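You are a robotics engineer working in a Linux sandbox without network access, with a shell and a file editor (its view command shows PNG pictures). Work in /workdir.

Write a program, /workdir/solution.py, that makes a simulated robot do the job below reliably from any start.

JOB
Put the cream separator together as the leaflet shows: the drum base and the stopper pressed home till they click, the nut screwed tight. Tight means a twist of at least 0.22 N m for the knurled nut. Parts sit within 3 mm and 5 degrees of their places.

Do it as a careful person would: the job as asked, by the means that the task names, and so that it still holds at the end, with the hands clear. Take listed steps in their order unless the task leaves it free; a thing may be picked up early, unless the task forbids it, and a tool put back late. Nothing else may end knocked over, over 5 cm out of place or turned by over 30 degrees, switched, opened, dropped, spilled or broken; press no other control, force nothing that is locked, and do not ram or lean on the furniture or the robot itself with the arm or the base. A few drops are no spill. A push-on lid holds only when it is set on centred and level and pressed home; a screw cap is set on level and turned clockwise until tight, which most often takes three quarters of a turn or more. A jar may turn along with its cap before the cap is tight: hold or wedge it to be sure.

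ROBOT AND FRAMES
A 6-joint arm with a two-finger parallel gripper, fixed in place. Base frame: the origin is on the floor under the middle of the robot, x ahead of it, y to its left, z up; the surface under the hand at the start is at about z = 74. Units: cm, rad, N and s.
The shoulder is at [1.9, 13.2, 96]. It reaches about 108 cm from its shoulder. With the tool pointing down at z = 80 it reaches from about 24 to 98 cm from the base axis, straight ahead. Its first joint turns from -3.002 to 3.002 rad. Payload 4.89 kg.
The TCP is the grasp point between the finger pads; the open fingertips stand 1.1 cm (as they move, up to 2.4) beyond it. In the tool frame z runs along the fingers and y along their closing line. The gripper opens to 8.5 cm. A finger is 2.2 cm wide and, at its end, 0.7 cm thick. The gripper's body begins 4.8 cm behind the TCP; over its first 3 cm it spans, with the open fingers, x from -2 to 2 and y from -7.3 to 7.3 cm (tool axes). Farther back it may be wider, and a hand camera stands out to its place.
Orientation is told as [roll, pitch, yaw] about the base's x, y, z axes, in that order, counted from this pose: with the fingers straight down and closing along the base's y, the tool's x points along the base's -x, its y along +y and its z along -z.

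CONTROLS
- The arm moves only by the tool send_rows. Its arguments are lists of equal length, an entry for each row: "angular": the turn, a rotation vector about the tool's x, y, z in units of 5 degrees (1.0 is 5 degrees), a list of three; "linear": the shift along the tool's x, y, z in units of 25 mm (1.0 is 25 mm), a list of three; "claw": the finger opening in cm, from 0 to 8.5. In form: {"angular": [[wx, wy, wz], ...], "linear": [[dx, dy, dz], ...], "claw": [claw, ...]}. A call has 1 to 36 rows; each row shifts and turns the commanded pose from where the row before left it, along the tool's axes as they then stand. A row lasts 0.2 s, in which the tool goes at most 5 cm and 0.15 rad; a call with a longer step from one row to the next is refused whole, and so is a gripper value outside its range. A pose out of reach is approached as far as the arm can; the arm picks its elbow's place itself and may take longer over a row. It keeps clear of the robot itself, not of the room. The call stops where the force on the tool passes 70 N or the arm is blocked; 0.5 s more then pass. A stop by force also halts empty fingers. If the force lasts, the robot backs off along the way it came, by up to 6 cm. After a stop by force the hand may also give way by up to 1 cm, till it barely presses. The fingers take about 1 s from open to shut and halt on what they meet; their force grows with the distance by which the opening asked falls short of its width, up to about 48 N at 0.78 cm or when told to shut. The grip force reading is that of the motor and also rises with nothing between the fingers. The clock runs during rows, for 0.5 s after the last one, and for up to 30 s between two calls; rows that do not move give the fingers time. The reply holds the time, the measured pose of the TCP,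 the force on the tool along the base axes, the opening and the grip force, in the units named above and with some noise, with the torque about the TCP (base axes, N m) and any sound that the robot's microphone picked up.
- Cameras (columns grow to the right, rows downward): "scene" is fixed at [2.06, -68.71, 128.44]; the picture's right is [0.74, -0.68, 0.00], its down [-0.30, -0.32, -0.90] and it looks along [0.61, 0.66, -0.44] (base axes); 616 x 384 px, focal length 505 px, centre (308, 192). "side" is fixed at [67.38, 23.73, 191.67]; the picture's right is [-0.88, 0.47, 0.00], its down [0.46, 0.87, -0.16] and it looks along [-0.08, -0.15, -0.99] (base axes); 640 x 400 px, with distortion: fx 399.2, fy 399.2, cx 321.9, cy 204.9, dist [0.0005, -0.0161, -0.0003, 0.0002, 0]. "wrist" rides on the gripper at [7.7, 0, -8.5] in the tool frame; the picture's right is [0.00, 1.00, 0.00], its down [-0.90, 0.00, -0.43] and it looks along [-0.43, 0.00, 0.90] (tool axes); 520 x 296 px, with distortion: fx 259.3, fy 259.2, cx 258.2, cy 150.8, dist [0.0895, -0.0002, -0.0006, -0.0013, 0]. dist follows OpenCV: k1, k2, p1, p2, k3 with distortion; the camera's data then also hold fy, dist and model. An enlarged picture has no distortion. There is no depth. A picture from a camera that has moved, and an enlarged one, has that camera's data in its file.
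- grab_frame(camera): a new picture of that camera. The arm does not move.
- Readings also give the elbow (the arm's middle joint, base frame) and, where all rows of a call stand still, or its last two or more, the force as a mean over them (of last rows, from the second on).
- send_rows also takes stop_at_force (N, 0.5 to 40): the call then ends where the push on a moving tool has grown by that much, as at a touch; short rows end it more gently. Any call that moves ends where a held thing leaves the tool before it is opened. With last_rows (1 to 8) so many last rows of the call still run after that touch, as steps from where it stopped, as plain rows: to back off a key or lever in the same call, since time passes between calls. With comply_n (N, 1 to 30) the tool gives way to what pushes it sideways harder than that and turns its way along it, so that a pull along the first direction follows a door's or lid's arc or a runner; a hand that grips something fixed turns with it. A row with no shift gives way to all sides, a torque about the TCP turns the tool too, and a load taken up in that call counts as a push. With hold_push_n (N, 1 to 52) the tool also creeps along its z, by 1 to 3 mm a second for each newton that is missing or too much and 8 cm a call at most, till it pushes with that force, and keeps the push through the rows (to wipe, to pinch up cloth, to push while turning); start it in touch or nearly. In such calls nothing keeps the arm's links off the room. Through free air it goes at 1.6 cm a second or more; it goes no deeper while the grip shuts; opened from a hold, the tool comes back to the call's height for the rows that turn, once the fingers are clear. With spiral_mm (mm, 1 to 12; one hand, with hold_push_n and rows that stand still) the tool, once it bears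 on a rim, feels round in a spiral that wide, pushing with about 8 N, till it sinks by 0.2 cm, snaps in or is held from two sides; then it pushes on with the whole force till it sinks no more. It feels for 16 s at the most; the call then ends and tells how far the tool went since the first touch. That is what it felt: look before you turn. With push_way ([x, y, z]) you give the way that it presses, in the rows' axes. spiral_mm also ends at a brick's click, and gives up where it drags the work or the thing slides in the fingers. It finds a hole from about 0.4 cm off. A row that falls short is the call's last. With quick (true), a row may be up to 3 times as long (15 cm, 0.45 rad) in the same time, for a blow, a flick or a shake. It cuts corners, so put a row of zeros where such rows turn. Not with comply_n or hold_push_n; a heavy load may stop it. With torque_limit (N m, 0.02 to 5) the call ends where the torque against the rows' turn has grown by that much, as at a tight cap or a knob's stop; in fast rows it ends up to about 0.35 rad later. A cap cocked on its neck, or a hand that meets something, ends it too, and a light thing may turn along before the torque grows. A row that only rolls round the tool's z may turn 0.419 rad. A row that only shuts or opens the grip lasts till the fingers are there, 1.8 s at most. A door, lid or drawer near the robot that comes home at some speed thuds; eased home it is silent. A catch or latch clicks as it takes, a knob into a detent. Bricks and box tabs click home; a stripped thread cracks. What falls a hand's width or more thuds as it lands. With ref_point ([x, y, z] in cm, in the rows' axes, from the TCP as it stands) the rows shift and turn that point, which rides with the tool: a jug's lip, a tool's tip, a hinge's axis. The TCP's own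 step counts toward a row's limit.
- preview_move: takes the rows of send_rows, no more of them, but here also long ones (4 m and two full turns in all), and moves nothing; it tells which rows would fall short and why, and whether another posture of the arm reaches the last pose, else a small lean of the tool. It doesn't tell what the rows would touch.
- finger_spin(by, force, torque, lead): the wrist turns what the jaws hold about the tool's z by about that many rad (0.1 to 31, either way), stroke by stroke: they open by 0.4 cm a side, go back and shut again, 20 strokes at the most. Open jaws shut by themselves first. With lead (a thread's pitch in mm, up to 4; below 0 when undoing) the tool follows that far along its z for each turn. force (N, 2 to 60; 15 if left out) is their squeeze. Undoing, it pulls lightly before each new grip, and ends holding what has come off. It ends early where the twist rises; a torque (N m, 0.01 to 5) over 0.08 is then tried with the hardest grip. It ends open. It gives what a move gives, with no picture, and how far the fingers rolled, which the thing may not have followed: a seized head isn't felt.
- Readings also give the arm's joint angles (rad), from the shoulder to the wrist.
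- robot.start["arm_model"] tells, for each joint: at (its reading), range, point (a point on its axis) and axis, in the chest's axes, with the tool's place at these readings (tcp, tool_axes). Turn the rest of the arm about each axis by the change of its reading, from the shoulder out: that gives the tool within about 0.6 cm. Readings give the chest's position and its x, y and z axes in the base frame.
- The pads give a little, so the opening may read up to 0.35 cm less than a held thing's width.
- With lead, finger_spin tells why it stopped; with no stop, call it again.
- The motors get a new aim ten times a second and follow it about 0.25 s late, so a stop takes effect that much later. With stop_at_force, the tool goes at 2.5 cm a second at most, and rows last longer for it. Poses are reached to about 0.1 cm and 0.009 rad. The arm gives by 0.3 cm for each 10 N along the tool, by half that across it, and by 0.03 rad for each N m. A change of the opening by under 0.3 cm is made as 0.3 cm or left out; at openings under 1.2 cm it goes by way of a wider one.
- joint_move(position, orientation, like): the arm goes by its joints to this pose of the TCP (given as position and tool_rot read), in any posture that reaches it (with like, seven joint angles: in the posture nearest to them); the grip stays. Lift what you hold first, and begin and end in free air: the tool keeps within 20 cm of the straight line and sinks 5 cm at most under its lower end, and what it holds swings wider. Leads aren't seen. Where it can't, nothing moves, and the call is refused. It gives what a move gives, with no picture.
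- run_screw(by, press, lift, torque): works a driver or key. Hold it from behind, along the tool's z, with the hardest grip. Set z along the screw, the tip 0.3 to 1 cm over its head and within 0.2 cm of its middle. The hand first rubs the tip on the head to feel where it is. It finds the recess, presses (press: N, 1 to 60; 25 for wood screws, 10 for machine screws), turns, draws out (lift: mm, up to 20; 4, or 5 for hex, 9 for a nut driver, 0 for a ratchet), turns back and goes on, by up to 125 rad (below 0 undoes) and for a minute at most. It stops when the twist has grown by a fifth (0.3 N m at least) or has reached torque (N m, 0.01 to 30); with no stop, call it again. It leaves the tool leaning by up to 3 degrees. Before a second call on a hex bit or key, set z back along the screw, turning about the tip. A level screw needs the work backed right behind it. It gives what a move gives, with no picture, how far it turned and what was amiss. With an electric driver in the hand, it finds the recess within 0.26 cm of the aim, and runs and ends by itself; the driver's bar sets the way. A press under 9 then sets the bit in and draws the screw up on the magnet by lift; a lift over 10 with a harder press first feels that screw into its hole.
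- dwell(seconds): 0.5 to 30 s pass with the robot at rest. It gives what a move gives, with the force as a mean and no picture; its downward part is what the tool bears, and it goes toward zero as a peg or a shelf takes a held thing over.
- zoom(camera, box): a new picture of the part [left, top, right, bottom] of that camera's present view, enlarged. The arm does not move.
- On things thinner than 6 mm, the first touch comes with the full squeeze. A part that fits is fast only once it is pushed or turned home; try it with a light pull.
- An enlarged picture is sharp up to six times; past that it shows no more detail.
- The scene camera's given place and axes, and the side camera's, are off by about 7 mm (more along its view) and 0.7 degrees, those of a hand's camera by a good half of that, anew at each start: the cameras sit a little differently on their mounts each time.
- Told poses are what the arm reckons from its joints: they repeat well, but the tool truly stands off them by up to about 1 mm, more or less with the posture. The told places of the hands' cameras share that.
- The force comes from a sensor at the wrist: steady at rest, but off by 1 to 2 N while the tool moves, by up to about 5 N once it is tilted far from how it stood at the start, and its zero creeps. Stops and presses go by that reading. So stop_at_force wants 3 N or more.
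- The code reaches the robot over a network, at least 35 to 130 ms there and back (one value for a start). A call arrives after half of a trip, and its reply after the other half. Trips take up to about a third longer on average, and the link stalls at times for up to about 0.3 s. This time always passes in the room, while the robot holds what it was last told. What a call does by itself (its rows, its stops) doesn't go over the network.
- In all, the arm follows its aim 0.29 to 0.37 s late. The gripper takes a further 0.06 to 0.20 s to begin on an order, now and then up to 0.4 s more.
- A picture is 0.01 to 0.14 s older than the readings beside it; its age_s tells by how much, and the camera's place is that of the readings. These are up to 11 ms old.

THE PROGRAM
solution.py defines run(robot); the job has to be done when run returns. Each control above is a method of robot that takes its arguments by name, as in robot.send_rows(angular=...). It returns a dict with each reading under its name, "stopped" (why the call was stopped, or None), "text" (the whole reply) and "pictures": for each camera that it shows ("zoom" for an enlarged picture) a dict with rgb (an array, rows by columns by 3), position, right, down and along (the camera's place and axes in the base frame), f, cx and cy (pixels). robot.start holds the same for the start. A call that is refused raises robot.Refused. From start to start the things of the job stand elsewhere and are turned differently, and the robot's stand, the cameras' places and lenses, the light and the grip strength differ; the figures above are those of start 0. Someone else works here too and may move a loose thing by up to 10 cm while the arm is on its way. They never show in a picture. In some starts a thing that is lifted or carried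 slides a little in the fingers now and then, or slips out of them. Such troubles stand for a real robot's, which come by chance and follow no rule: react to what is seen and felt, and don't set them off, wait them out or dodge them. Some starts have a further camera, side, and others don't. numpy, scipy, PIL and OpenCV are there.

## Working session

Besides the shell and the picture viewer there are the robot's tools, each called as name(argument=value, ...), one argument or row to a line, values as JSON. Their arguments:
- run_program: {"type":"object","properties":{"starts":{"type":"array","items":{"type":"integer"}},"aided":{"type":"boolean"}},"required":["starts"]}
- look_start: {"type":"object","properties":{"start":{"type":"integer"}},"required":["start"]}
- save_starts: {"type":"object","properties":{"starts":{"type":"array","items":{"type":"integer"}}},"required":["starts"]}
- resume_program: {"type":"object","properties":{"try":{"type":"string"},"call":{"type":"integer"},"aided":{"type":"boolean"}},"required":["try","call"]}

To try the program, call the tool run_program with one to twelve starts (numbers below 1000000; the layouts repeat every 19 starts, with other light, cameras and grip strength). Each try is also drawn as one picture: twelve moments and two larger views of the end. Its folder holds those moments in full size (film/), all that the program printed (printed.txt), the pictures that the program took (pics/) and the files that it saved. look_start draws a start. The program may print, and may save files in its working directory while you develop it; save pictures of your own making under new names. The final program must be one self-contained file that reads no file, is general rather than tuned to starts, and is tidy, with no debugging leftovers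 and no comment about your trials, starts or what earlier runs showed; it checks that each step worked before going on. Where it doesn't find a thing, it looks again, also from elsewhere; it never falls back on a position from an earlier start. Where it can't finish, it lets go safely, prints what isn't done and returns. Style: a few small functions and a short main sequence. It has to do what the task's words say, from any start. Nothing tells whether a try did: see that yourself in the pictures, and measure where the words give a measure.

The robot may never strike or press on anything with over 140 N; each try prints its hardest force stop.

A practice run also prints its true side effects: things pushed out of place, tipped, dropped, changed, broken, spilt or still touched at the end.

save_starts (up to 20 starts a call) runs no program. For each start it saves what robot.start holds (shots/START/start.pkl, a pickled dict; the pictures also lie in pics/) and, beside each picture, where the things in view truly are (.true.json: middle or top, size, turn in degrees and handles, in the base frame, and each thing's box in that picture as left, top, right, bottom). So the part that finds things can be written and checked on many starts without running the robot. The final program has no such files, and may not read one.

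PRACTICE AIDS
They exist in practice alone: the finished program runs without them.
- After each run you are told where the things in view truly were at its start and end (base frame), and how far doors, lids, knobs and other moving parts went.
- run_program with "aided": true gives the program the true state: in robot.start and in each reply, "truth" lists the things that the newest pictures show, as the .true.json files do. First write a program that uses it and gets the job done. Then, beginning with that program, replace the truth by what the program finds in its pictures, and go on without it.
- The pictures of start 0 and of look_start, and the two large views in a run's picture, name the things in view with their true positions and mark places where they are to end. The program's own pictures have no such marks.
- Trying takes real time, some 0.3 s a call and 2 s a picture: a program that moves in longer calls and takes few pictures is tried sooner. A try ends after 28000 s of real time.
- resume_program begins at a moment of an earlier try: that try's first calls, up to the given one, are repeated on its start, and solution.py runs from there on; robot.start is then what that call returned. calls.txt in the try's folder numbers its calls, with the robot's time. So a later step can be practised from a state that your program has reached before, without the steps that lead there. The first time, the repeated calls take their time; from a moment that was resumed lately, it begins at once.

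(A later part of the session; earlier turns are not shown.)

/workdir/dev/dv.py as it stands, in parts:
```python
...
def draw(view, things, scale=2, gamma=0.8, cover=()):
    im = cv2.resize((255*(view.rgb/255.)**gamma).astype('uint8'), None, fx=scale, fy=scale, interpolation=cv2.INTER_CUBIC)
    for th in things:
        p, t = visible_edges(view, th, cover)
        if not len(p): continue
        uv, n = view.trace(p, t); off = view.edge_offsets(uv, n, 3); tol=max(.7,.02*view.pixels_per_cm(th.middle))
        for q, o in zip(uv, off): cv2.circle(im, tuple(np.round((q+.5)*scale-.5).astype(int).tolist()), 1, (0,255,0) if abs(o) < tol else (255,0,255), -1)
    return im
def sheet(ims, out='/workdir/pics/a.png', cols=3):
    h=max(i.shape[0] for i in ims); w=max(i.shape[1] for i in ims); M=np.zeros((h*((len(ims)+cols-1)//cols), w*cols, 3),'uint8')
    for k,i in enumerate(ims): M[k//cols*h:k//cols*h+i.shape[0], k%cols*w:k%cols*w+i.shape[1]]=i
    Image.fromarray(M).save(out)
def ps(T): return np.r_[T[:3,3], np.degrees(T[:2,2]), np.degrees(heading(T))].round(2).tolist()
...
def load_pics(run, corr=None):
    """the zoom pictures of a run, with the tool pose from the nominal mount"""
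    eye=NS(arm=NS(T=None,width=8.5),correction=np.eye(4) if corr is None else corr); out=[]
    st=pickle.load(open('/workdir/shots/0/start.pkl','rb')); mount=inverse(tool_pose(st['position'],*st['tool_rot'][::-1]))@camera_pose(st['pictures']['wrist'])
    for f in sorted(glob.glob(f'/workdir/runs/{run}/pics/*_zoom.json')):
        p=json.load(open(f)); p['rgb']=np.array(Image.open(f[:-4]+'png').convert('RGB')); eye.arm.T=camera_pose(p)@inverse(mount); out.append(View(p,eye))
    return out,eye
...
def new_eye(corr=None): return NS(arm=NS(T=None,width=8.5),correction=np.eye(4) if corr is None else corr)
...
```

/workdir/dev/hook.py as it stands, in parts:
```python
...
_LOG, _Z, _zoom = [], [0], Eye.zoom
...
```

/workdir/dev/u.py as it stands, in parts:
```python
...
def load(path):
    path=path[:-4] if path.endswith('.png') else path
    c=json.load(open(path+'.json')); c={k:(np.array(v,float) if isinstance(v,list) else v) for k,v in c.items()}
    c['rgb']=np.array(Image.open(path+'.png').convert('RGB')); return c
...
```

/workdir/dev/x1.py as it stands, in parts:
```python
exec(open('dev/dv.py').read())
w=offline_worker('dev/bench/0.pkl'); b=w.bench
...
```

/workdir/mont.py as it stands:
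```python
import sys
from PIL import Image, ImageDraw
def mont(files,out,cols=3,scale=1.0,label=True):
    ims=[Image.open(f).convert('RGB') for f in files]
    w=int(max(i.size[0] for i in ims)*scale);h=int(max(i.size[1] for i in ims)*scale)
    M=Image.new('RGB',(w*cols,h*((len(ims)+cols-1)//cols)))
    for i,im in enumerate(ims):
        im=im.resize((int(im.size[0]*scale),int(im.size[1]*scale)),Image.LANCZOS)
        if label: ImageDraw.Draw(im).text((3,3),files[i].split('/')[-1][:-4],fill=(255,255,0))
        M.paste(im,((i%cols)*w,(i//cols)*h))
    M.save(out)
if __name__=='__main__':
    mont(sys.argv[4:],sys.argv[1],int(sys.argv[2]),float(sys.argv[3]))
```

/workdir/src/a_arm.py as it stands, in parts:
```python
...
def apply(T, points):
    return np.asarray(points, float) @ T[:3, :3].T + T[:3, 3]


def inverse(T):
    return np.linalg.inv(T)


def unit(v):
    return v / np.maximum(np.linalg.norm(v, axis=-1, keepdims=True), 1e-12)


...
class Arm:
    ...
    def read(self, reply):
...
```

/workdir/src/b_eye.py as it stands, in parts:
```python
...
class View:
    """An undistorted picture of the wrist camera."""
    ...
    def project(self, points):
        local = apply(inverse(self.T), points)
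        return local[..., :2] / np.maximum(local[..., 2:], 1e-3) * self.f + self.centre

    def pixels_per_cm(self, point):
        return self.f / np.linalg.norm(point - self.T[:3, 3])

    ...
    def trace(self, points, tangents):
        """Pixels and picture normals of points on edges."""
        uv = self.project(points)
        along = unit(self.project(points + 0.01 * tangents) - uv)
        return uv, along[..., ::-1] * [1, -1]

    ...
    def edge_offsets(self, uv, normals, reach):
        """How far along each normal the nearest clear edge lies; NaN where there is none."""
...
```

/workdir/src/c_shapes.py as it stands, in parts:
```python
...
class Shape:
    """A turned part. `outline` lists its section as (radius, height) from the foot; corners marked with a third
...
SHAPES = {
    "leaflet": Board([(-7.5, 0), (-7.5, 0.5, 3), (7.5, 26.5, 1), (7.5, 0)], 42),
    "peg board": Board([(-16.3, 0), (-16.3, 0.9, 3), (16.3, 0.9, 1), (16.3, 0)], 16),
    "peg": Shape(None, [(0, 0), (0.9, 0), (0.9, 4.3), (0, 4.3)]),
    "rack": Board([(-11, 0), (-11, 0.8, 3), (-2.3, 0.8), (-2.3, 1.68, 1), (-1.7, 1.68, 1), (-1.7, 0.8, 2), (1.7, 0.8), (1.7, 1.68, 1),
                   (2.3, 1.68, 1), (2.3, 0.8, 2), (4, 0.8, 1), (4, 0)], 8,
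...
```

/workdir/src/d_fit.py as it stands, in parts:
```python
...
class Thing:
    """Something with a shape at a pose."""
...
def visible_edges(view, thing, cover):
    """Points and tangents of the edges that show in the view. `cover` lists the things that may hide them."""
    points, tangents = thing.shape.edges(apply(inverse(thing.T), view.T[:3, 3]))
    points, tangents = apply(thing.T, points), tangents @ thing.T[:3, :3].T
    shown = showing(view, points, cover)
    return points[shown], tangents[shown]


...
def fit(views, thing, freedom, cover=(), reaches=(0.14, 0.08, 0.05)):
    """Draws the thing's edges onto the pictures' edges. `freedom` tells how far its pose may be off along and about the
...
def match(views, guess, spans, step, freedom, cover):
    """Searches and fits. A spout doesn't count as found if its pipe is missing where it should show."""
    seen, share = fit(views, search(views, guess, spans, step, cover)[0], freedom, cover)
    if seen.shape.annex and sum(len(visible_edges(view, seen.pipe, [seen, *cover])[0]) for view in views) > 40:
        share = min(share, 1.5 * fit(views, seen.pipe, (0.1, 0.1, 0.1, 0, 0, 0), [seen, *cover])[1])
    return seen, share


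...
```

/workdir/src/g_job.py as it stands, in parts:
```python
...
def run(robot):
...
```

run_program(
  starts=[1,2,3],
)

```text
start 1: the program ran to its end; ended at 1213 s after 540 calls; force stops 0; side effects: none; picture: runs/025_start1/film.png
truly, at the start (base frame, cm): sealing ring middle [59.1, 39.1, 75.9], turned -85.0 degrees; cone disc middle [40.1, 48.4, 77.1], turned -91.0 degrees; cone disc middle [40.0, 39.9, 77.1], turned -91.0 degrees; cone disc middle [39.9, 31.4, 77.1], turned -91.0 degrees; cone disc middle [39.9, 22.9, 77.1], turned -91.0 degrees; cone disc middle [48.6, 48.3, 77.1], turned -91.0 degrees; cone disc middle [48.5, 39.8, 77.1], turned -91.0 degrees; cone disc middle [48.4, 31.3, 77.1], turned -91.0 degrees; top disc middle [48.4, 22.8, 77.5], turned -91.0 degrees; drum hood middle [61.0, 28.3, 77.0], turned -79.0 degrees; skim milk spout middle [47.4, -12.1, 76.9], turned -172.0 degrees; cream spout middle [48.5, -30.3, 76.1], turned -91.0 degrees; float chamber middle [64.8, -17.1, 75.9], turned 0.0 degrees; yellow float middle [38.3, 14.3, 74.8], turned 97.0 degrees; milk bowl middle [66.5, -37.4, 77.5], turned 74.0 degrees; drum base middle [63.5, 17.1, 77.9], turned -124.0 degrees
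truly, at the end (base frame, cm): sealing ring middle [54.0, 5.0, 83.1], turned -79.0 degrees; cone disc middle [54.0, 5.0, 86.3], turned -87.0 degrees; cone disc middle [54.0, 5.0, 85.6], turned -87.0 degrees; cone disc middle [54.0, 5.0, 84.1], turned -88.0 degrees; cone disc middle [54.0, 5.0, 85.9], turned -87.0 degrees; cone disc middle [54.0, 5.0, 85.2], turned -87.0 degrees; cone disc middle [54.0, 5.0, 84.5], turned -87.0 degrees; top disc middle [54.0, 5.0, 87.1], turned -87.0 degrees; drum hood middle [54.0, 5.0, 86.3], turned -79.0 degrees; skim milk spout middle [52.8, 7.8, 84.7], turned 111.0 degrees; cream spout middle [52.9, 2.7, 88.9], turned -111.0 degrees; float chamber middle [53.7, 4.7, 92.1], turned 0.0 degrees; yellow float middle [53.8, 4.7, 92.3], turned 97.0 degrees; milk bowl middle [53.6, 4.6, 96.7], turned 75.0 degrees; drum base middle [54.0, 5.0, 86.3], turned -124.0 degrees; knurled nut middle [54.0, 5.0, 89.9], turned 71.0 degrees
 [0.09, 0.01, 0.05] rot [-0.0, -0.2, -0.0]
#79 sight float 0.67 d [0.02, 0.01, 0.02] rot [-0.0, 0.0, 0.0]
#80 hold float 0.82 d [0.0, 0.03, 0.06] rot [-0.4, -0.0, -0.0]
#81 hold float 0.88 d [-0.0, 0.0, 0.04] rot [0.1, -0.0, -0.0]
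   lowered 0.24 [t813 F[0.0, 0.1, 0.2] w4.80 stopped in row 11: the force on the tool changed by as much as was ask ]
#83 inspect float 0.65 d [0.02, -0.02, 0.08] rot [-0.4, -0.8, -0.0]
#84 sight milk bowl 0.87 d [-0.02, 0.05, -0.02] rot [0.0, 0.0, 0.0]
#85 hold milk bowl 0.85 d [-0.1, 0.12, -0.04] rot [-0.1, 0.4, 0.0]
#86 hold milk bowl 0.93 d [-0.01, -0.05, -0.02] rot [-0.1, -0.0, -0.0]
   lowered 0.22 [t844 F[0.2, 0.0, -0.2] w0.29 stopped in row 8: the force on the tool changed by as much as was aske ]
#88 inspect milk bowl 0.87 d [0.06, -0.03, 0.02] rot [0.0, -0.0, 0.0]
#89 sight stopper 0.48 d [0.92, 0.32, 0.0] rot [-0.0, 0.0, 0.7]
#90 sight stopper 0.40 d [-0.43, -0.18, 0.01] rot [0.0, -0.0, 0.1]
Going over it again, as the stopper is not where it was.
   trouble [t863 F[0.5, -0.4, -0.8] w3.58  ]
#91 sight stopper 0.46 d [0.32, 0.1, -0.0] rot [-0.0, 0.0, 0.9]
Going over it again, as something is in the way at the stopper.
   trouble [t878 F[0.3, -0.6, 0.4] w3.58 stopped in row 8: the force on the tool changed by as much as was aske ]
#92 sight stopper 0.70 d [0.08, -0.01, 0.0] rot [-0.0, 0.0, -0.3]
#93 hold stopper 0.69 d [-0.27, 0.01, 0.55] rot [1.0, -1.7, 0.0]
#94 hold stopper 0.76 d [-0.16, 0.02, 0.41] rot [-1.0, 1.7, 0.0]
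   lowered 2.35 [t910 F[1.0, -0.8, -0.3] w2.40 stopped in row 13: the force on the tool changed by as much as was ask ]
   pressed 0.95 [t912 F[2.1, -0.6, 13.0] w2.40  ]
   on 0.92 [t912 F[1.7, -1.1, 1.8] w2.40 stopped in row 2: the force on the tool changed by as much as was aske ['heard: snap']]
   pressed 0.68 [t930 F[4.6, 1.5, 8.6] w2.40  ['the tool went since the first touch: [-0.41, -0.23, -0.2]']]
   on 0.69 [t931 F[2.8, 0.6, 2.3] w2.40 stopped in row 2: the force on the tool changed by as much as was aske ]
   in hand 0.46 [t933 F[2.4, -1.0, 16.4] w2.40  ]
#96 inspect stopper 0.25 d [-0.04, -0.13, -0.14] rot [0.3, -0.8, -0.0]
#98 inspect stopper 0.40 d [-0.18, -0.23, -0.09] rot [2.1, -2.4, 0.0]
The stopper is not in its place yet.
Going over it again, as the stopper is not to be seen.
   trouble [t1066 F[0.2, -0.2, -1.3] w3.55  ]
Going over it again, as the stopper is not to be seen.
   trouble [t1201 F[-0.1, 0.1, -0.8] w3.55  ]
Stopped: the stopper could not be put in place. Not done: stopper

start 2: the program ran to its end; ended at 1231 s after 536 calls; force stops 0; side effects: none; picture: runs/025_start2/film.png
truly, at the start (base frame, cm): sealing ring middle [60.7, 22.4, 75.9], turned -88.0 degrees; cone disc middle [41.5, 29.5, 77.1], turned -97.0 degrees; cone disc middle [40.5, 21.0, 77.1], turned -97.0 degrees; cone disc middle [39.5, 12.6, 77.1], turned -97.0 degrees; cone disc middle [38.5, 4.2, 77.1], turned -97.0 degrees; cone disc middle [49.9, 28.5, 77.1], turned -97.0 degrees; cone disc middle [48.9, 20.0, 77.1], turned -97.0 degrees; cone disc middle [47.9, 11.6, 77.1], turned -97.0 degrees; top disc middle [46.9, 3.1, 77.5], turned -97.0 degrees; drum hood middle [65.5, -17.0, 77.0], turned 125.0 degrees; skim milk spout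 middle [39.1, -14.1, 76.9], turned 131.0 degrees; cream spout middle [44.9, -39.1, 76.1], turned 4.0 degrees; float chamber middle [61.1, -30.1, 75.9], turned 10.0 degrees; yellow float middle [78.7, -23.0, 74.8], turned 49.0 degrees; milk bowl middle [67.4, -48.5, 77.5], turned -25.0 degrees; drum base middle [61.7, 7.3, 77.9], turned -85.0 degrees
truly, at the end (base frame, cm): sealing ring middle [54.0, -10.0, 83.1], turned -81.0 degrees; cone disc middle [54.0, -10.0, 86.3], turned -94.0 degrees; cone disc middle [54.0, -10.0, 85.6], turned -94.0 degrees; cone disc middle [54.0, -10.0, 84.8], turned -95.0 degrees; cone disc middle [54.0, -10.0, 84.1], turned -97.0 degrees; cone disc middle [54.0, -10.0, 85.9], turned -94.0 degrees; cone disc middle [54.0, -10.0, 85.2], turned -94.0 degrees; cone disc middle [54.0, -10.0, 84.5], turned -96.0 degrees; top disc middle [54.0, -10.0, 87.1], turned -94.0 degrees; drum hood middle [54.1, -9.9, 86.3], turned 130.0 degrees; skim milk spout middle [53.1, -7.3, 84.7], turned 109.0 degrees; cream spout middle [53.4, -12.3, 88.9], turned -110.0 degrees; float chamber middle [54.2, -10.2, 92.1], turned 11.0 degrees; yellow float middle [54.1, -10.3, 92.3], turned 49.0 degrees; milk bowl middle [54.3, -10.2, 96.7], turned -22.0 degrees; drum base middle [54.0, -10.0, 86.3], turned -85.0 degrees
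bowl 0.86 d [-0.0, -0.01, 0.01] rot [-0.0, 0.2, 0.0]
   lowered 0.20 [t886 F[0.2, 0.7, 3.1] w0.44  ]
#90 inspect milk bowl 0.88 d [0.05, -0.04, -0.02] rot [-0.3, 0.2, 0.0]
#91 sight stopper 0.48 d [-0.06, 0.0, -0.0] rot [0.0, 0.0, -0.4]
#92 hold stopper 0.98 d [-0.43, 0.25, -0.09] rot [1.0, 1.4, 0.0]
#93 hold stopper 1.00 d [-0.25, 0.03, 0.08] rot [-0.3, 1.5, 0.0]
   lowered 2.42 [t923 F[2.3, 0.6, 0.9] w2.31 stopped in row 13: the force on the tool changed by as much as was ask ]
   pressed 2.42 [t925 F[1.6, 1.1, 12.4] w2.31  ]
   on 2.41 [t926 F[2.0, 0.5, 0.4] w2.31 stopped in row 2: the force on the tool changed by as much as was aske ]
   pressed 2.33 [t943 F[4.6, -0.8, 7.3] w2.31  ['the tool went since the first touch: [-0.24, -0.09, -0.07]']]
   on 2.33 [t944 F[3.2, 0.7, 1.0] w2.31 stopped in row 2: the force on the tool changed by as much as was aske ]
Going over it again, as the stopper doesn't go onto its seat.
   trouble [t944 F[3.2, 0.7, 1.0] w2.31 stopped in row 2: the force on the tool changed by as much as was aske ]
#94 sight stopper 0.45 d [0.21, -0.05, -0.0] rot [-0.0, 0.0, -0.6]
Going over it again, as the stopper is not where it was.
   trouble [t970 F[-0.4, -0.6, 0.5] w3.67  ]
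#95 sight stopper 0.46 d [0.14, -0.01, -0.0] rot [0.0, -0.0, 0.2]
#96 hold stopper 0.94 d [-0.57, -0.04, 0.01] rot [-1.1, 0.9, -0.0]
#97 hold stopper 1.00 d [-0.17, -0.04, 0.12] rot [-0.5, 0.9, -0.0]
   lowered 2.26 [t1001 F[0.2, 0.2, -0.9] w2.31 stopped in row 13: the force on the tool changed by as much as was ask ]
   pressed 0.93 [t1003 F[-0.3, 0.7, 13.9] w2.31  ]
   on 0.90 [t1004 F[0.8, 1.2, 2.9] w2.31 stopped in row 2: the force on the tool changed by as much as was aske ['heard: snap']]
   pressed 0.91 [t1021 F[-0.7, 4.0, 7.0] w2.31  ['the tool went since the first touch: [0.18, -0.13, -0.01]']]
   on 0.90 [t1022 F[-0.1, 2.3, 0.2] w2.31 stopped in row 2: the force on the tool changed by as much as was aske ]
   in hand 0.64 [t1024 F[-2.2, 1.5, 17.2] w2.31  ]
#99 inspect stopper 0.37 d [0.04, -0.08, 0.18] rot [1.2, 1.2, -0.0]
#101 inspect stopper 0.54 d [0.07, -0.29, 0.43] rot [-0.4, 0.9, 0.0]
The stopper is not in its place yet.
#102 sight stopper 0.15 d [-0.24, -0.2, 0.0] rot [-0.0, 0.0, 5.7]
Going over it again, as the stopper is not where it was.
   trouble [t1095 F[2.1, 0.3, 0.0] w3.67  ]
Going over it again, as the stopper is not to be seen.
   trouble [t1219 F[-0.8, -0.4, 0.2] w3.67  ]
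Stopped: the stopper could not be put in place. Not done: stopper

start 3: the program ran to its end; ended at 1063 s after 444 calls; force stops 0; side effects: none; picture: runs/025_start3/film.png
truly, at the start (base frame, cm): sealing ring middle [65.4, 31.4, 75.9], turned -95.0 degrees; cone disc middle [44.5, 37.6, 77.1], turned -88.0 degrees; cone disc middle [44.8, 29.1, 77.1], turned -88.0 degrees; cone disc middle [45.1, 20.6, 77.1], turned -88.0 degrees; cone disc middle [45.3, 12.1, 77.1], turned -88.0 degrees; cone disc middle [53.0, 37.9, 77.1], turned -88.0 degrees; cone disc middle [53.3, 29.4, 77.1], turned -88.0 degrees; cone disc middle [53.5, 20.9, 77.1], turned -88.0 degrees; top disc middle [53.8, 12.4, 77.5], turned -88.0 degrees; drum hood middle [65.4, 18.8, 77.0], turned -72.0 degrees; skim milk spout middle [42.0, -11.6, 76.9], turned 103.0 degrees; cream spout middle [47.1, -35.3, 76.1], turned -29.0 degrees; float chamber middle [64.2, -22.8, 75.9], turned -82.0 degrees; yellow float middle [85.4, -7.8, 74.8], turned 165.0 degrees; milk bowl middle [69.9, -41.2, 77.5], turned 81.0 degrees; drum base middle [65.4, 7.2, 77.9], turned 69.0 degrees
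truly, at the end (base frame, cm): sealing ring middle [59.1, -5.0, 83.1], turned -101.0 degrees; cone disc middle [59.1, -5.0, 86.3], turned -90.0 degrees; cone disc middle [59.0, -5.0, 85.6], turned -90.0 degrees; cone disc middle [59.0, -5.0, 84.9], turned -91.0 degrees; cone disc middle [59.0, -5.0, 84.1], turned -91.0 degrees; cone disc middle [59.0, -5.0, 86.0], turned -90.0 degrees; cone disc middle [59.0, -4.9, 85.2], turned -90.0 degrees; cone disc middle [59.0, -5.0, 84.5], turned -101.0 degrees; top disc middle [59.1, -5.0, 87.1], turned -90.0 degrees; drum hood middle [59.0, -5.0, 86.3], turned -74.0 degrees; skim milk spout middle [58.2, -2.0, 84.7], turned 107.0 degrees; cream spout middle [58.2, -7.1, 88.9], turned -110.0 degrees; float chamber middle [59.0, -5.0, 92.1], turned -80.0 degrees; yellow float middle [59.0, -5.0, 92.3], turned 165.0 degrees; milk bowl middle [59.0, -5.0, 96.7], turned 82.0 degrees; drum base middle [59.0, -5.0, 86.3], turned 69.0 degrees
hanged by as much as was ask ]
#79 inspect cream spout 0.82 d [-0.02, 0.02, 0.06] rot [0.1, -0.1, 0.0]
#80 sight float chamber 0.36 d [-0.14, -0.13, -0.0] rot [-0.0, 0.0, 0.0]
Going over it again, as the float chamber is not where it was.
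   trouble [t878 F[-0.1, 0.4, -0.2] w1.68  ]
#81 sight float chamber 0.68 d [-0.02, 0.02, -0.19] rot [-0.0, 0.0, -0.0]
#82 hold float chamber 0.92 d [-0.05, -0.09, -0.07] rot [0.0, -0.0, 0.0]
#83 hold float chamber 0.89 d [0.05, 0.02, -0.09] rot [-0.0, -0.1, -0.0]
   lowered 0.19 [t907 F[-0.3, 0.1, 0.5] w0.43 stopped in row 8: the force on the tool changed by as much as was aske ]
#85 inspect float chamber 0.86 d [0.01, -0.01, 0.01] rot [-0.1, -0.3, 0.0]
#86 sight float 0.83 d [-0.04, -0.01, 0.04] rot [-0.0, -0.0, 0.0]
#87 hold float 0.84 d [0.02, 0.01, 0.03] rot [-0.3, -0.1, -0.0]
#88 hold float 0.85 d [0.01, 0.03, 0.01] rot [0.1, 0.0, -0.0]
   lowered 0.20 [t940 F[0.2, 0.6, 1.4] w4.80 stopped in row 11: the force on the tool changed by as much as was ask ]
#90 inspect float 0.76 d [0.01, -0.04, 0.03] rot [-0.4, -0.2, -0.0]
#91 sight milk bowl 0.92 d [0.03, -0.0, -0.04] rot [-0.0, 0.0, 0.0]
#92 hold milk bowl 0.97 d [-0.15, -0.11, -0.04] rot [-0.4, 0.1, 0.0]
#93 hold milk bowl 0.97 d [-0.02, 0.05, -0.04] rot [-0.1, 0.0, 0.0]
   lowered 0.20 [t971 F[0.6, -0.4, 2.7] w0.41  ]
#95 inspect milk bowl 0.93 d [0.04, -0.0, 0.01] rot [-0.1, -0.1, 0.0]
#96 sight stopper 0.39 d [0.74, -0.74, 0.01] rot [-0.0, -0.0, 0.1]
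Going over it again, as the stopper is not where it was.
   trouble [t988 F[2.1, 1.6, 3.0] w3.60  ]
#97 sight stopper 0.48 d [0.72, -0.87, -0.0] rot [-0.0, -0.0, -0.2]
#98 sight stopper 0.42 d [-0.6, 0.85, -0.0] rot [-0.0, -0.0, 0.5]
Going over it again, as the stopper is not where it was.
   trouble [t1006 F[2.3, 1.8, 2.6] w3.60  ]
#99 sight stopper 0.37 d [0.66, -0.81, 0.01] rot [0.0, 0.0, 0.2]
Going over it again, as the stopper is not where it was.
   trouble [t1022 F[2.2, 1.6, 2.6] w3.60  ]
#100 sight stopper 0.28 d [0.03, -0.03, -0.0] rot [0.0, 0.0, 3.2]
Going over it again, as the stopper is not where it was.
   trouble [t1039 F[2.1, 1.6, 3.3] w3.60  ]
#101 sight stopper 0.45 d [0.75, -0.68, 0.0] rot [-0.0, -0.0, 1.4]
#102 sight stopper 0.49 d [-0.42, 0.6, -0.0] rot [0.0, 0.0, 0.3]
#103 sight stopper 0.33 d [-0.12, 0.13, 0.01] rot [0.0, 0.0, 0.0]
Going over it again, as the stopper is not where it was.
   trouble [t1060 F[2.2, 1.8, 3.0] w3.60  ]
Stopped: the stopper could not be put in place. Not done: stopper
```

```bash
cd /workdir; a=runs/025_start1; b=runs/025_start2; c=runs/025_start3; python3 mont.py pics/a.png 3 1 $a/d089.jpg $a/d092.jpg $a/d093.jpg $a/d094.jpg $a/d095.jpg $a/d096.jpg $b/d091.jpg $b/d092.jpg $b/d093.jpg $b/d100.jpg $c/d096.jpg $c/d098.jpg; grep -h "again\|not in its" runs/025_*/printed.txt | grep -v stopper
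```

```text
Going over it again, as the float chamber is not where it was.
   pressed 0.48 [t494 F[0.6, 0.7, 2.7] w3.55 stopped in row 6: it sank and bears again, or is held from two sides;  ['the tool went since the first touch: [-0.13, 0.09, -0.03]']]
The hood is not in its place yet.
   pressed 0.10 [t540 F[0.1, -1.0, 0.8] w3.49 stopped in row 6: it sank and bears again, or is held from two sides;  ['the tool went since the first touch: [0.13, 0.23, -0.36]']]
   pressed 0.22 [t514 F[-1.2, 0.2, 0.6] w3.49 stopped in row 6: it sank and bears again, or is held from two sides;  ['the tool went since the first touch: [0.12, 0.01, -0.38]']]
Going over it again, as the skim milk spout doesn't sit right in the fingers.
Going over it again, as the skim milk spout doesn't sit right in the fingers.
Going over it again, as the skim milk spout doesn't sit right in the fingers.
Going over it again, as the float chamber is not where it was.
```

View /workdir/pics/a.png

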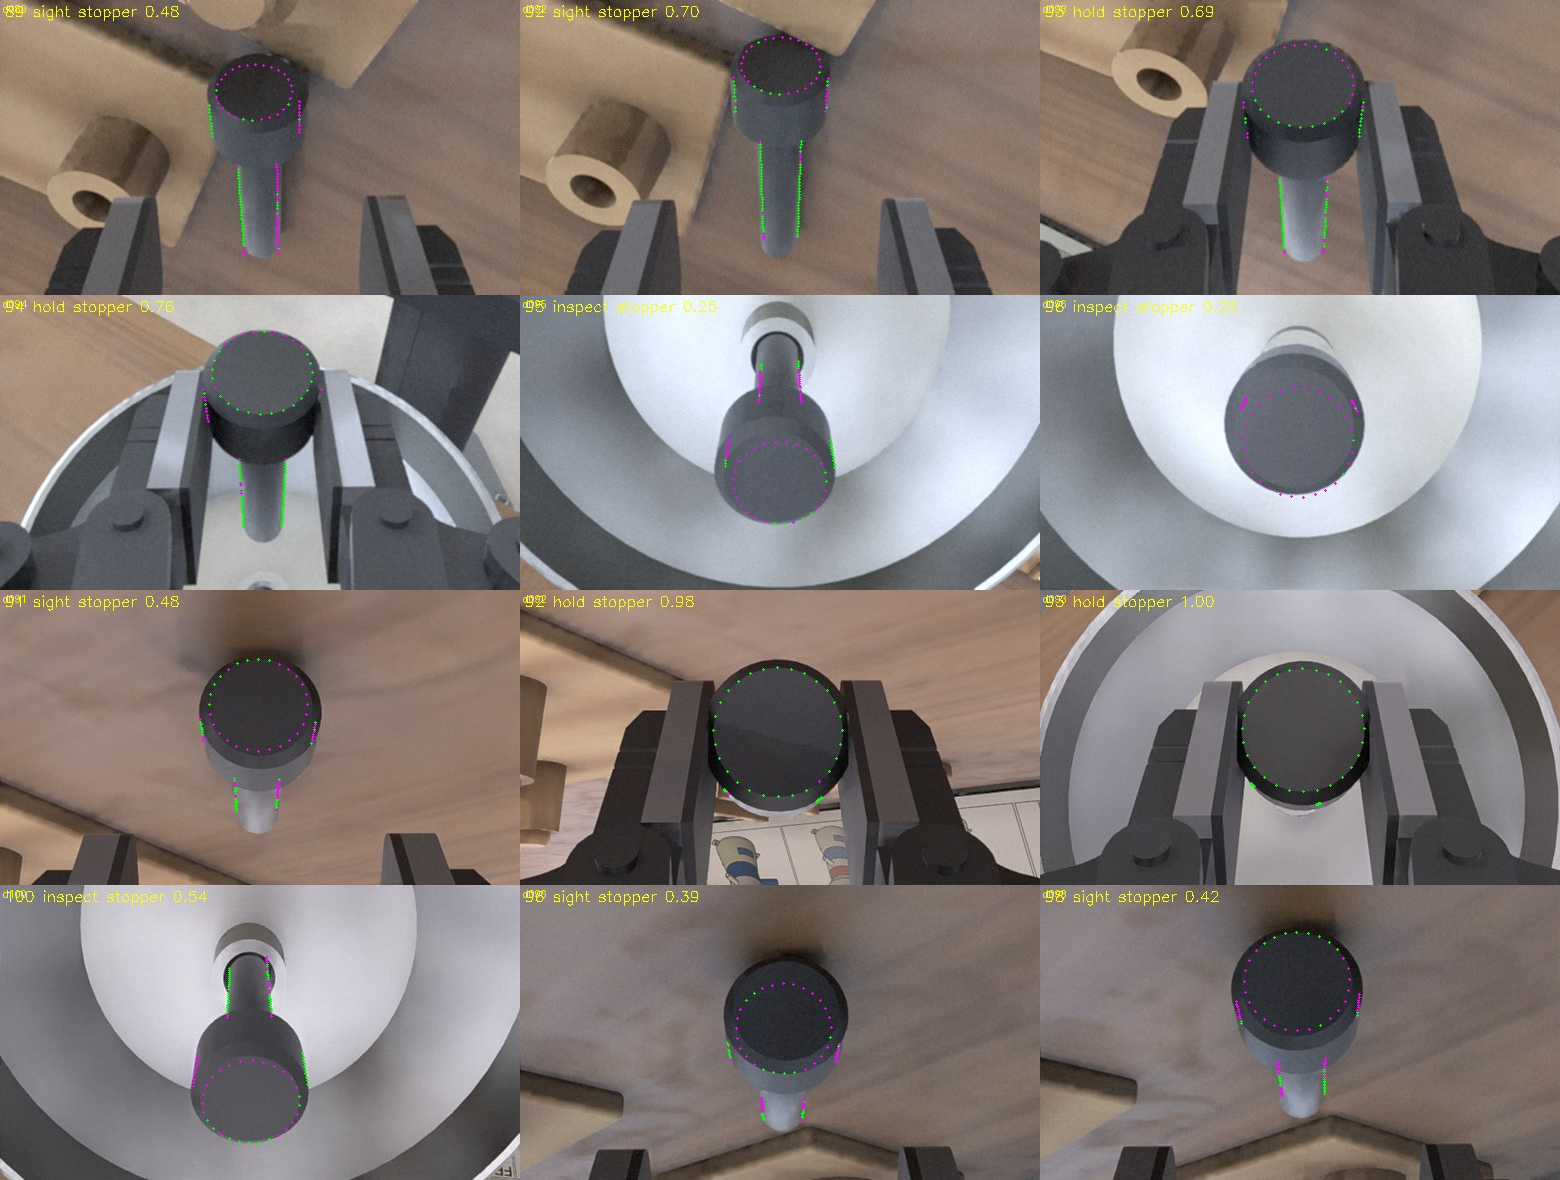

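```bash
cd /workdir && cat > dev/shp.py <<'E'
"""joint refinement of a shape's circles over logged fits: shp.py name run..."""
exec(open('dev/dv.py').read())
_pc={}
def logged(run, name, tags=None):
    fits=pickle.load(open(f'runs/{run}/fits.pkl','rb')); files=sorted(glob.glob(f'runs/{run}/pics/*_zoom.json')); out=[]
    for tag,n,T,vs,cover,share,corr in fits:
        if n!=name or (tags and tag not in tags) or not vs: continue
        eye=new_eye(corr); views=[]
        for k,tool,width in vs:
            p=json.load(open(files[k])); p['rgb']=np.array(Image.open(files[k][:-4]+'png').convert('RGB')); eye.arm.T=tool; eye.arm.width=width; views.append(View(p,eye))
        out.append(NS(run=run,tag=tag,thing=Thing(n,T),views=views,cover=[Thing(a,b) for a,b in cover if a in SHAPES],share=share))
    return out
def refine(L, name, reach=0.1, fixz=0):
    sh=SHAPES[name]; n=len(sh.circles); A=np.eye(2*n)/0.15**2; A[2*fixz+1,2*fixz+1]=1e8; b=np.zeros(2*n); stat=[[] for _ in range(n)]
    for e in L:
        J=[];R=[];K=[]
        for v in e.views:
            p,t=visible_edges(v,e.thing,e.cover)
            if len(p)<15: continue
            uv,nm=v.trace(p,t); sc=v.pixels_per_cm(e.thing.middle)
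            pull=np.stack([((v.project(p+.01*a)-uv)*nm).sum(1)/.01 for a in np.eye(3)],1); loc=apply(inverse(e.thing.T),p); rz=np.c_[np.hypot(*loc[:,:2].T),loc[:,2]]
            d=np.linalg.norm(rz[:,None]-sh.circles,axis=2); k=np.where(d.min(1)<1e-4,d.argmin(1),-1); S=np.zeros((len(p),2*n)); rad=unit(loc*[1,1,0])@e.thing.T[:3,:3].T
            for i in np.flatnonzero(k>=0): S[i,2*k[i]]=pull[i]@rad[i]; S[i,2*k[i]+1]=pull[i]@e.thing.T[:3,2]
            off=v.edge_offsets(uv,nm,max(2,round(reach*sc))); J.append(np.c_[pull,np.cross(p-e.thing.middle,pull),S]/sc); R.append(off/sc); K.append(k)
        if not J: continue
        J,R,K=map(np.concatenate,(J,R,K))
        for i in range(n): stat[i]+=list(R[K==i])
        ok=np.isfinite(R); J,R=J[ok],R[ok]; w=1/.03**2/(1+(R/.05)**2)**2*.1
        H=J.T*w@J; g=J.T*w@R; H[:6,:6]+=np.diag(1/np.array([.1,.1,.1,.02,.02,.02])**2); P=np.linalg.inv(H[:6,:6])
        A+=H[6:,6:]-H[6:,:6]@P@H[:6,6:]; b+=g[6:]-H[6:,:6]@P@g[:6]
    d=np.linalg.solve(A,b).reshape(-1,2); sd=np.sqrt(np.diag(np.linalg.inv(A))).reshape(-1,2)
    for c,x,s,st in zip(sh.circles,d,sd,stat):
        st=np.array(st); print(' ',c,'->',(c+x).round(3),'sd',s.round(3),'n',len(st),'found %.2f good %.2f'%(np.isfinite(st).mean() if len(st) else 0,(np.abs(st)<.025).mean() if len(st) else 0))
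    return d
E
cat > dev/x2.py <<'E'
exec(open('dev/shp.py').read())
SHAPES['stopper']=Shape("dark", [(0, 0), (0.35, 0, 1), (0.55, 0.2, 3), (0.55, 6.2), (0.85, 6.2, 1), (1.15, 6.5, 3), (1.15, 8,1), (0.95, 8.2, 1), (0, 8.2)])
L=sum([logged(r,'stopper') for r in ('024_start0','025_start1','025_start2','025_start3')],[])
ims=[]
for e in L:
    sp={'sight':((1.2,1.2,0,0,0,.1),(.3,.3,.05,0,0,.1)),'hold':((.4,.4,.4,.1,.1,0),(.3,.3,.3,.1,.1,0)),'inspect':((.4,.4,.6,0,0,0),(.3,.3,.3,.1,.1,0))}[e.tag]
    th,e.share=match(e.views,e.thing,sp[0],.12,sp[1],e.cover); print(e.run,e.tag,'%.2f'%e.share,ps(th.T)); e.thing=th
    if e.share>.3: ims.append(draw(e.views[0],[th],1,cover=e.cover)[:,110:410])
sheet(ims[:30],cols=6)
refine([e for e in L if e.share>.45],'stopper',fixz=4)
E
python3 dev/x2.py
```

```text
024_start0 sight 0.66 [67.39, 43.42, 74.48, 18.97, 53.78, 70.56]
024_start0 hold 0.77 [67.42, 43.4, 78.68, 18.77, 53.89, 42.4]
024_start0 hold 0.75 [53.93, 4.96, 101.89, 0.16, -0.14, -19.6]
024_start0 sight 0.24 [31.43, 5.47, 74.49, -5.61, 56.76, 95.64]
025_start1 sight 0.23 [60.55, 52.99, 74.48, -52.99, -21.09, -158.3]
025_start1 sight 0.35 [60.51, 53.04, 74.49, -52.83, -21.48, -157.88]
025_start1 sight 0.38 [60.22, 52.9, 74.44, -52.51, -22.26, -157.03]
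025_start1 sight 0.57 [60.69, 53.36, 74.49, -54.12, -17.98, -161.62]
025_start1 hold 0.61 [60.3, 53.16, 78.78, -54.24, -17.51, -108.75]
025_start1 hold 0.69 [53.76, 4.87, 102.18, 2.2, 1.33, -161.21]
025_start1 inspect 0.44 [53.55, 4.55, 94.65, -0.11, 0.43, -0.19]
025_start1 inspect 0.41 [54.03, 4.98, 94.68, -3.45, -2.62, -0.26]
025_start2 sight 0.43 [45.06, 37.97, 74.54, -43.51, 36.87, 139.73]
025_start2 hold 0.81 [44.45, 38.37, 78.36, -43.24, 36.73, 137.36]
025_start2 hold 0.77 [53.79, -10.01, 101.8, 2.19, 0.41, 140.03]
025_start2 sight 0.45 [67.01, -30.85, 74.53, -57.03, -0.72, -179.28]
025_start2 sight 0.49 [66.93, -30.79, 74.54, -57.02, -1.38, -178.62]
025_start2 hold 0.87 [66.4, -30.76, 78.63, -56.99, -1.64, 173.27]
025_start2 hold 0.81 [53.7, -10.17, 101.8, 1.56, 1.82, -178.63]
025_start2 inspect 0.37 [54.27, -10.06, 94.7, -0.06, -1.08, 0.02]
025_start2 inspect 0.48 [54.0, -10.25, 94.7, 1.76, 0.32, 0.02]
025_start2 sight 0.13 [31.63, -7.09, 74.48, -5.86, -56.73, -95.9]
025_start3 sight 0.36 [60.27, 44.11, 74.5, -36.57, 43.76, 129.89]
025_start3 sight 0.37 [60.26, 44.08, 74.51, -35.99, 44.24, 129.12]
025_start3 sight 0.46 [60.19, 44.08, 74.49, -36.01, 44.22, 129.15]
025_start3 sight 0.45 [60.28, 44.1, 74.48, -36.7, 43.66, 130.05]
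025_start3 sight 0.41 [60.18, 44.06, 74.53, -35.91, 44.31, 129.03]
025_start3 sight 0.44 [60.2, 44.15, 74.53, -36.37, 43.93, 129.63]
025_start3 sight 0.50 [60.26, 44.14, 74.51, -36.51, 43.81, 129.81]
025_start3 sight 0.46 [60.19, 44.08, 74.52, -35.6, 44.56, 128.63]
  [0.35 0.  ] -> [0.361 0.015] sd [0.048 0.045] n 48 found 0.90 good 0.50
  [0.55 0.2 ] -> [0.552 0.2  ] sd [0.014 0.042] n 194 found 0.89 good 0.61
  [0.85 6.2 ] -> [0.87  6.194] sd [0.044 0.022] n 65 found 0.86 good 0.57
  [1.15 6.5 ] -> [1.154 6.496] sd [0.009 0.021] n 226 found 0.92 good 0.59
  [1.15 8.  ] -> [1.151 8.   ] sd [0.006 0.   ] n 418 found 0.97 good 0.61
  [0.95 8.2 ] -> [0.958 8.202] sd [0.006 0.017] n 436 found 0.83 good 0.57
```

View /workdir/pics/a.png

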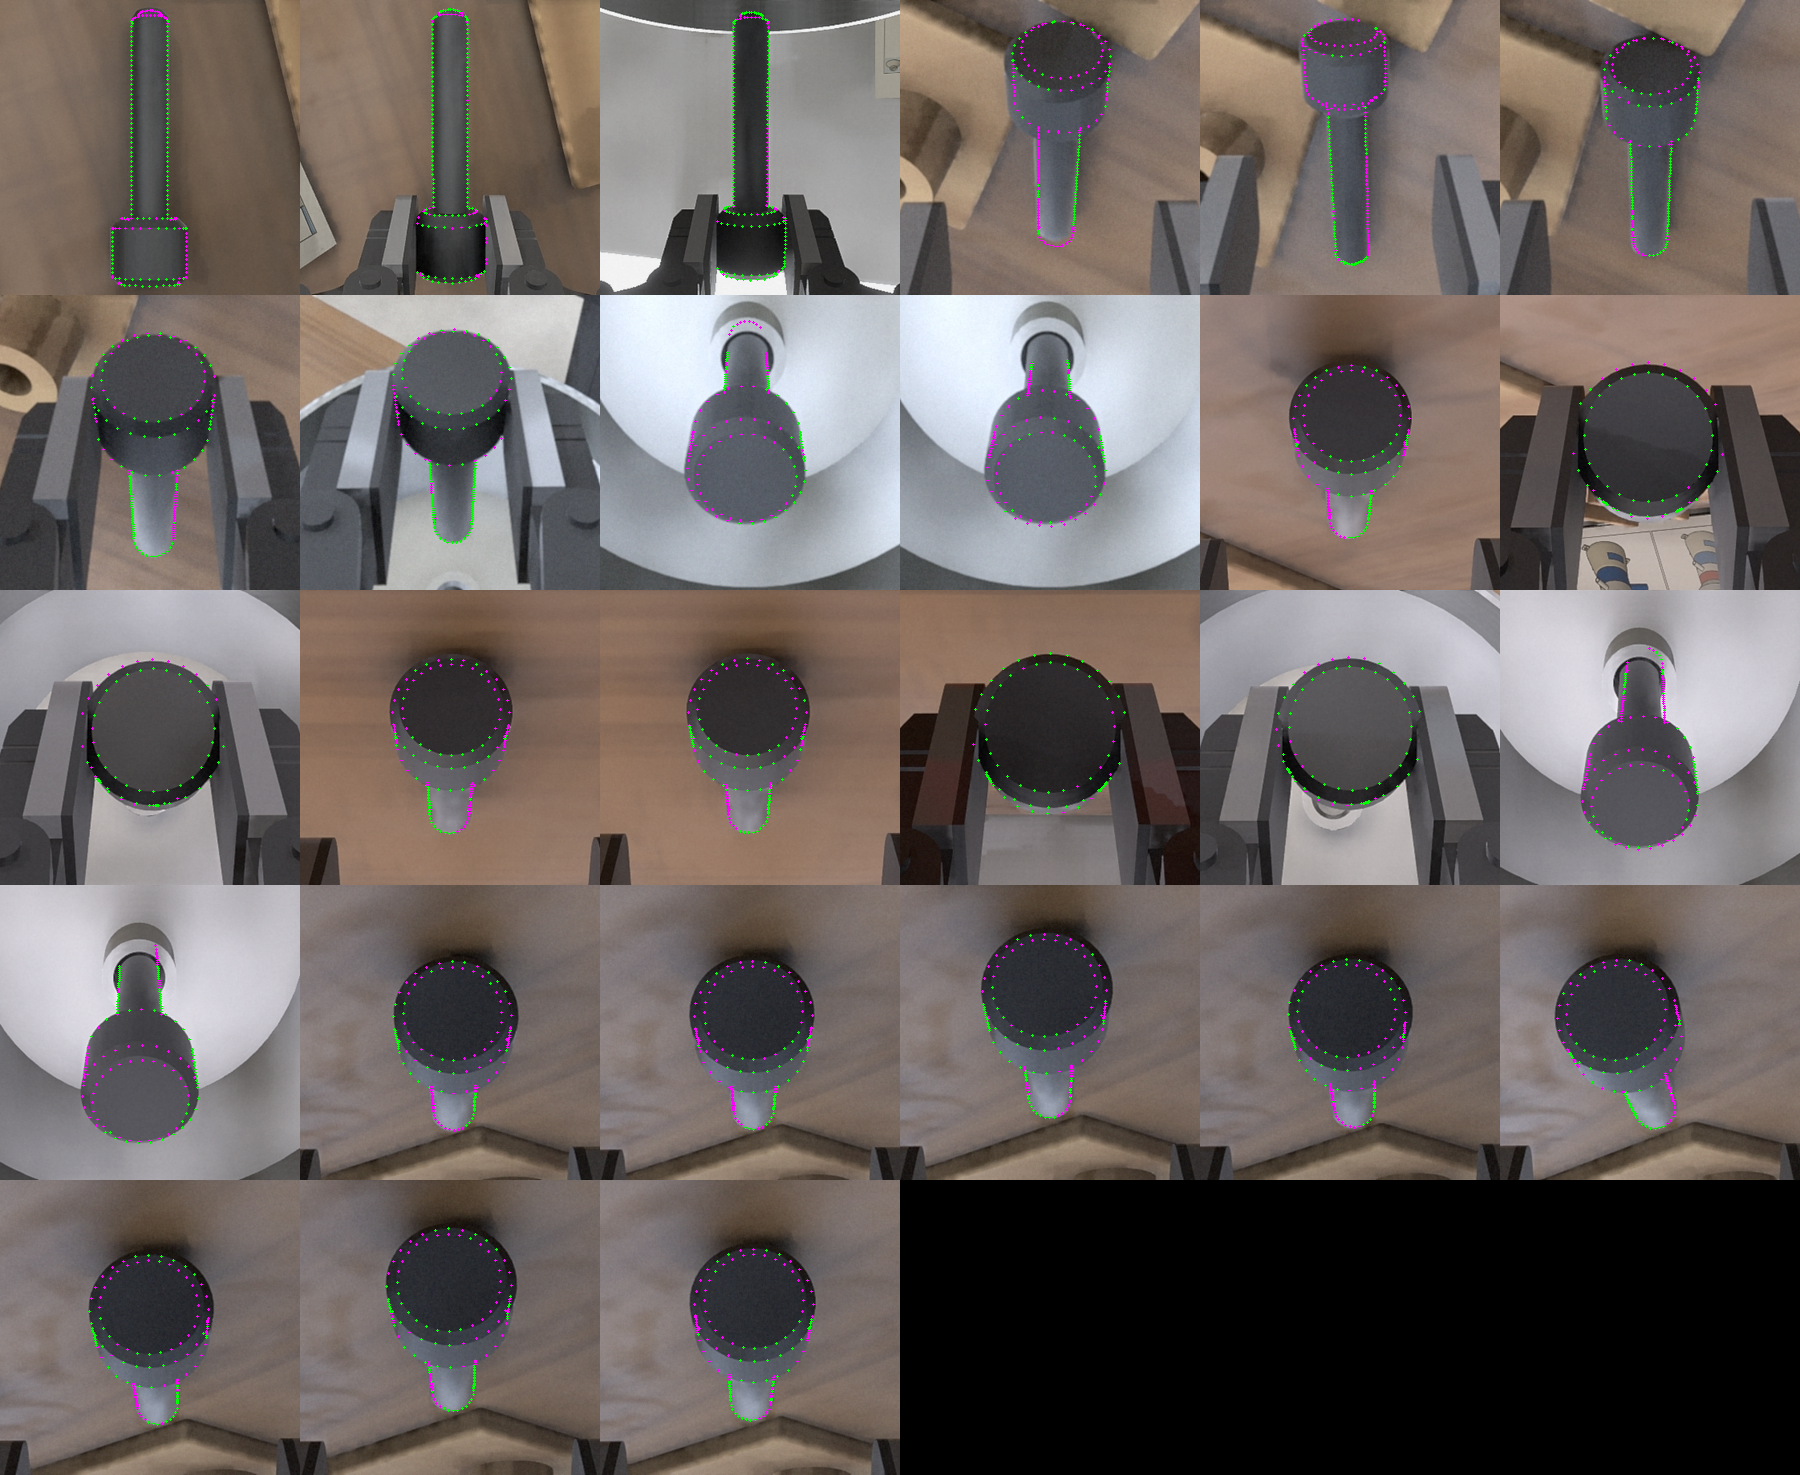

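```bash
cd /workdir && cat > dev/x3.py <<'E'
exec(open('dev/shp.py').read())
def mk(rs,rh,Ls,Lh,c0,c1,c2): return Shape("dark", [(0, 0), (rs-c0, 0, 1), (rs, c0, 3), (rs, Ls), (rh-c1, Ls, 1), (rh, Ls+c1, 3), (rh, Ls+Lh-c2,1), (rh-c2, Ls+Lh, 1), (0, Ls+Lh)])
L=sum([logged(r,'stopper') for r in ('024_start0','025_start1','025_start2','025_start3')],[])
L=[L[i] for i in (0,1,2,7,8,9,11,12,13,15,20,23,25,28)]
p=np.array([.6,1.2,6.3,2.0,.2,.25,.2]); SHAPES['stopper']=mk(*p)
for e in L:
    e.fr={'sight':(.3,.3,.08,0.01,0.01,.1),'hold':(.3,.3,.3,.1,.1,.1),'inspect':(.3,.3,.3,.1,.1,0)}[e.tag]
    e.thing=match(e.views,Thing('stopper',e.thing.T),(.9,.9,0,0,0,.1) if e.tag=='sight' else (.4,.4,.6,0,0,0),.12,e.fr,e.cover)[0]
def score(p,keep=False):
    sh=mk(*p); out=[]
    for e in L:
        th,s=fit(e.views,Thing('stopper',e.thing.T,sh),e.fr,e.cover); out.append(s)
        if keep: e.thing=th
    if keep: print(p.round(3),np.mean(out).round(3),np.round(out,2),flush=True)
    return np.mean(out)
best=score(p,True)
for step in (1,1,.5,.5):
    for i,d in enumerate((.03,.03,.12,.08,.05,.05,.05)):
        for s in (1,-1):
            while True:
                q=p.copy(); q[i]+=s*d*step; v=score(q)
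                if v>best+1e-4: best,p=v,q
                else: break
    best=score(p,True)
for e in L: print(e.run,e.tag,ps(e.thing.T))
sheet([draw(e.views[0],[e.thing],1,cover=e.cover)[:,110:410] for e in L],cols=7)
E
time python3 dev/x3.py
```

```text
[0.6  1.2  6.3  2.   0.2  0.25 0.2 ] 0.693 [0.45 0.62 0.64 0.77 0.74 0.61 0.47 0.82 0.82 0.78 0.59 0.74 0.83 0.83]
[0.57 1.2  6.3  1.92 0.2  0.25 0.2 ] 0.702 [0.36 0.66 0.66 0.48 0.73 0.8  0.55 0.81 0.82 0.79 0.68 0.84 0.84 0.82]
[0.57 1.2  6.3  1.92 0.2  0.25 0.2 ] 0.714 [0.37 0.65 0.75 0.51 0.73 0.79 0.58 0.81 0.82 0.79 0.68 0.82 0.86 0.82]
[0.57  1.185 6.3   1.96  0.2   0.25  0.2  ] 0.728 [0.48 0.68 0.77 0.49 0.69 0.76 0.56 0.84 0.82 0.8  0.73 0.85 0.85 0.86]
[0.57  1.185 6.3   1.96  0.225 0.25  0.2  ] 0.732 [0.51 0.67 0.76 0.51 0.71 0.76 0.56 0.84 0.84 0.8  0.73 0.85 0.86 0.86]
024_start0 sight [67.37, 43.3, 74.39, 18.8, 53.85, 70.75]
024_start0 hold [67.4, 43.38, 78.54, 18.87, 53.84, 57.82]
024_start0 hold [54.04, 4.91, 101.85, 0.13, 0.16, -19.62]
025_start1 sight [60.63, 53.33, 74.56, -54.09, -18.02, -161.6]
025_start1 hold [60.61, 53.23, 78.63, -54.24, -17.63, -165.5]
025_start1 hold [53.63, 4.78, 101.82, 1.79, 1.1, -161.2]
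025_start1 inspect [53.55, 4.57, 94.49, 0.27, 0.45, -0.19]
025_start2 sight [44.82, 38.13, 74.64, -43.49, 36.91, 139.68]
025_start2 hold [44.82, 38.16, 78.32, -43.64, 36.35, 140.43]
025_start2 sight [66.76, -30.82, 74.62, -57.02, -0.98, -179.01]
025_start2 inspect [54.32, -10.24, 94.45, 0.02, 0.23, 0.02]
025_start3 sight [60.01, 44.35, 74.62, -36.0, 44.23, 129.14]
025_start3 sight [60.0, 44.36, 74.63, -35.99, 44.24, 129.12]
025_start3 sight [60.04, 44.34, 74.61, -36.0, 44.22, 129.14]
real	0m18.307s
user	0m18.376s
sys	0m0.140s
```

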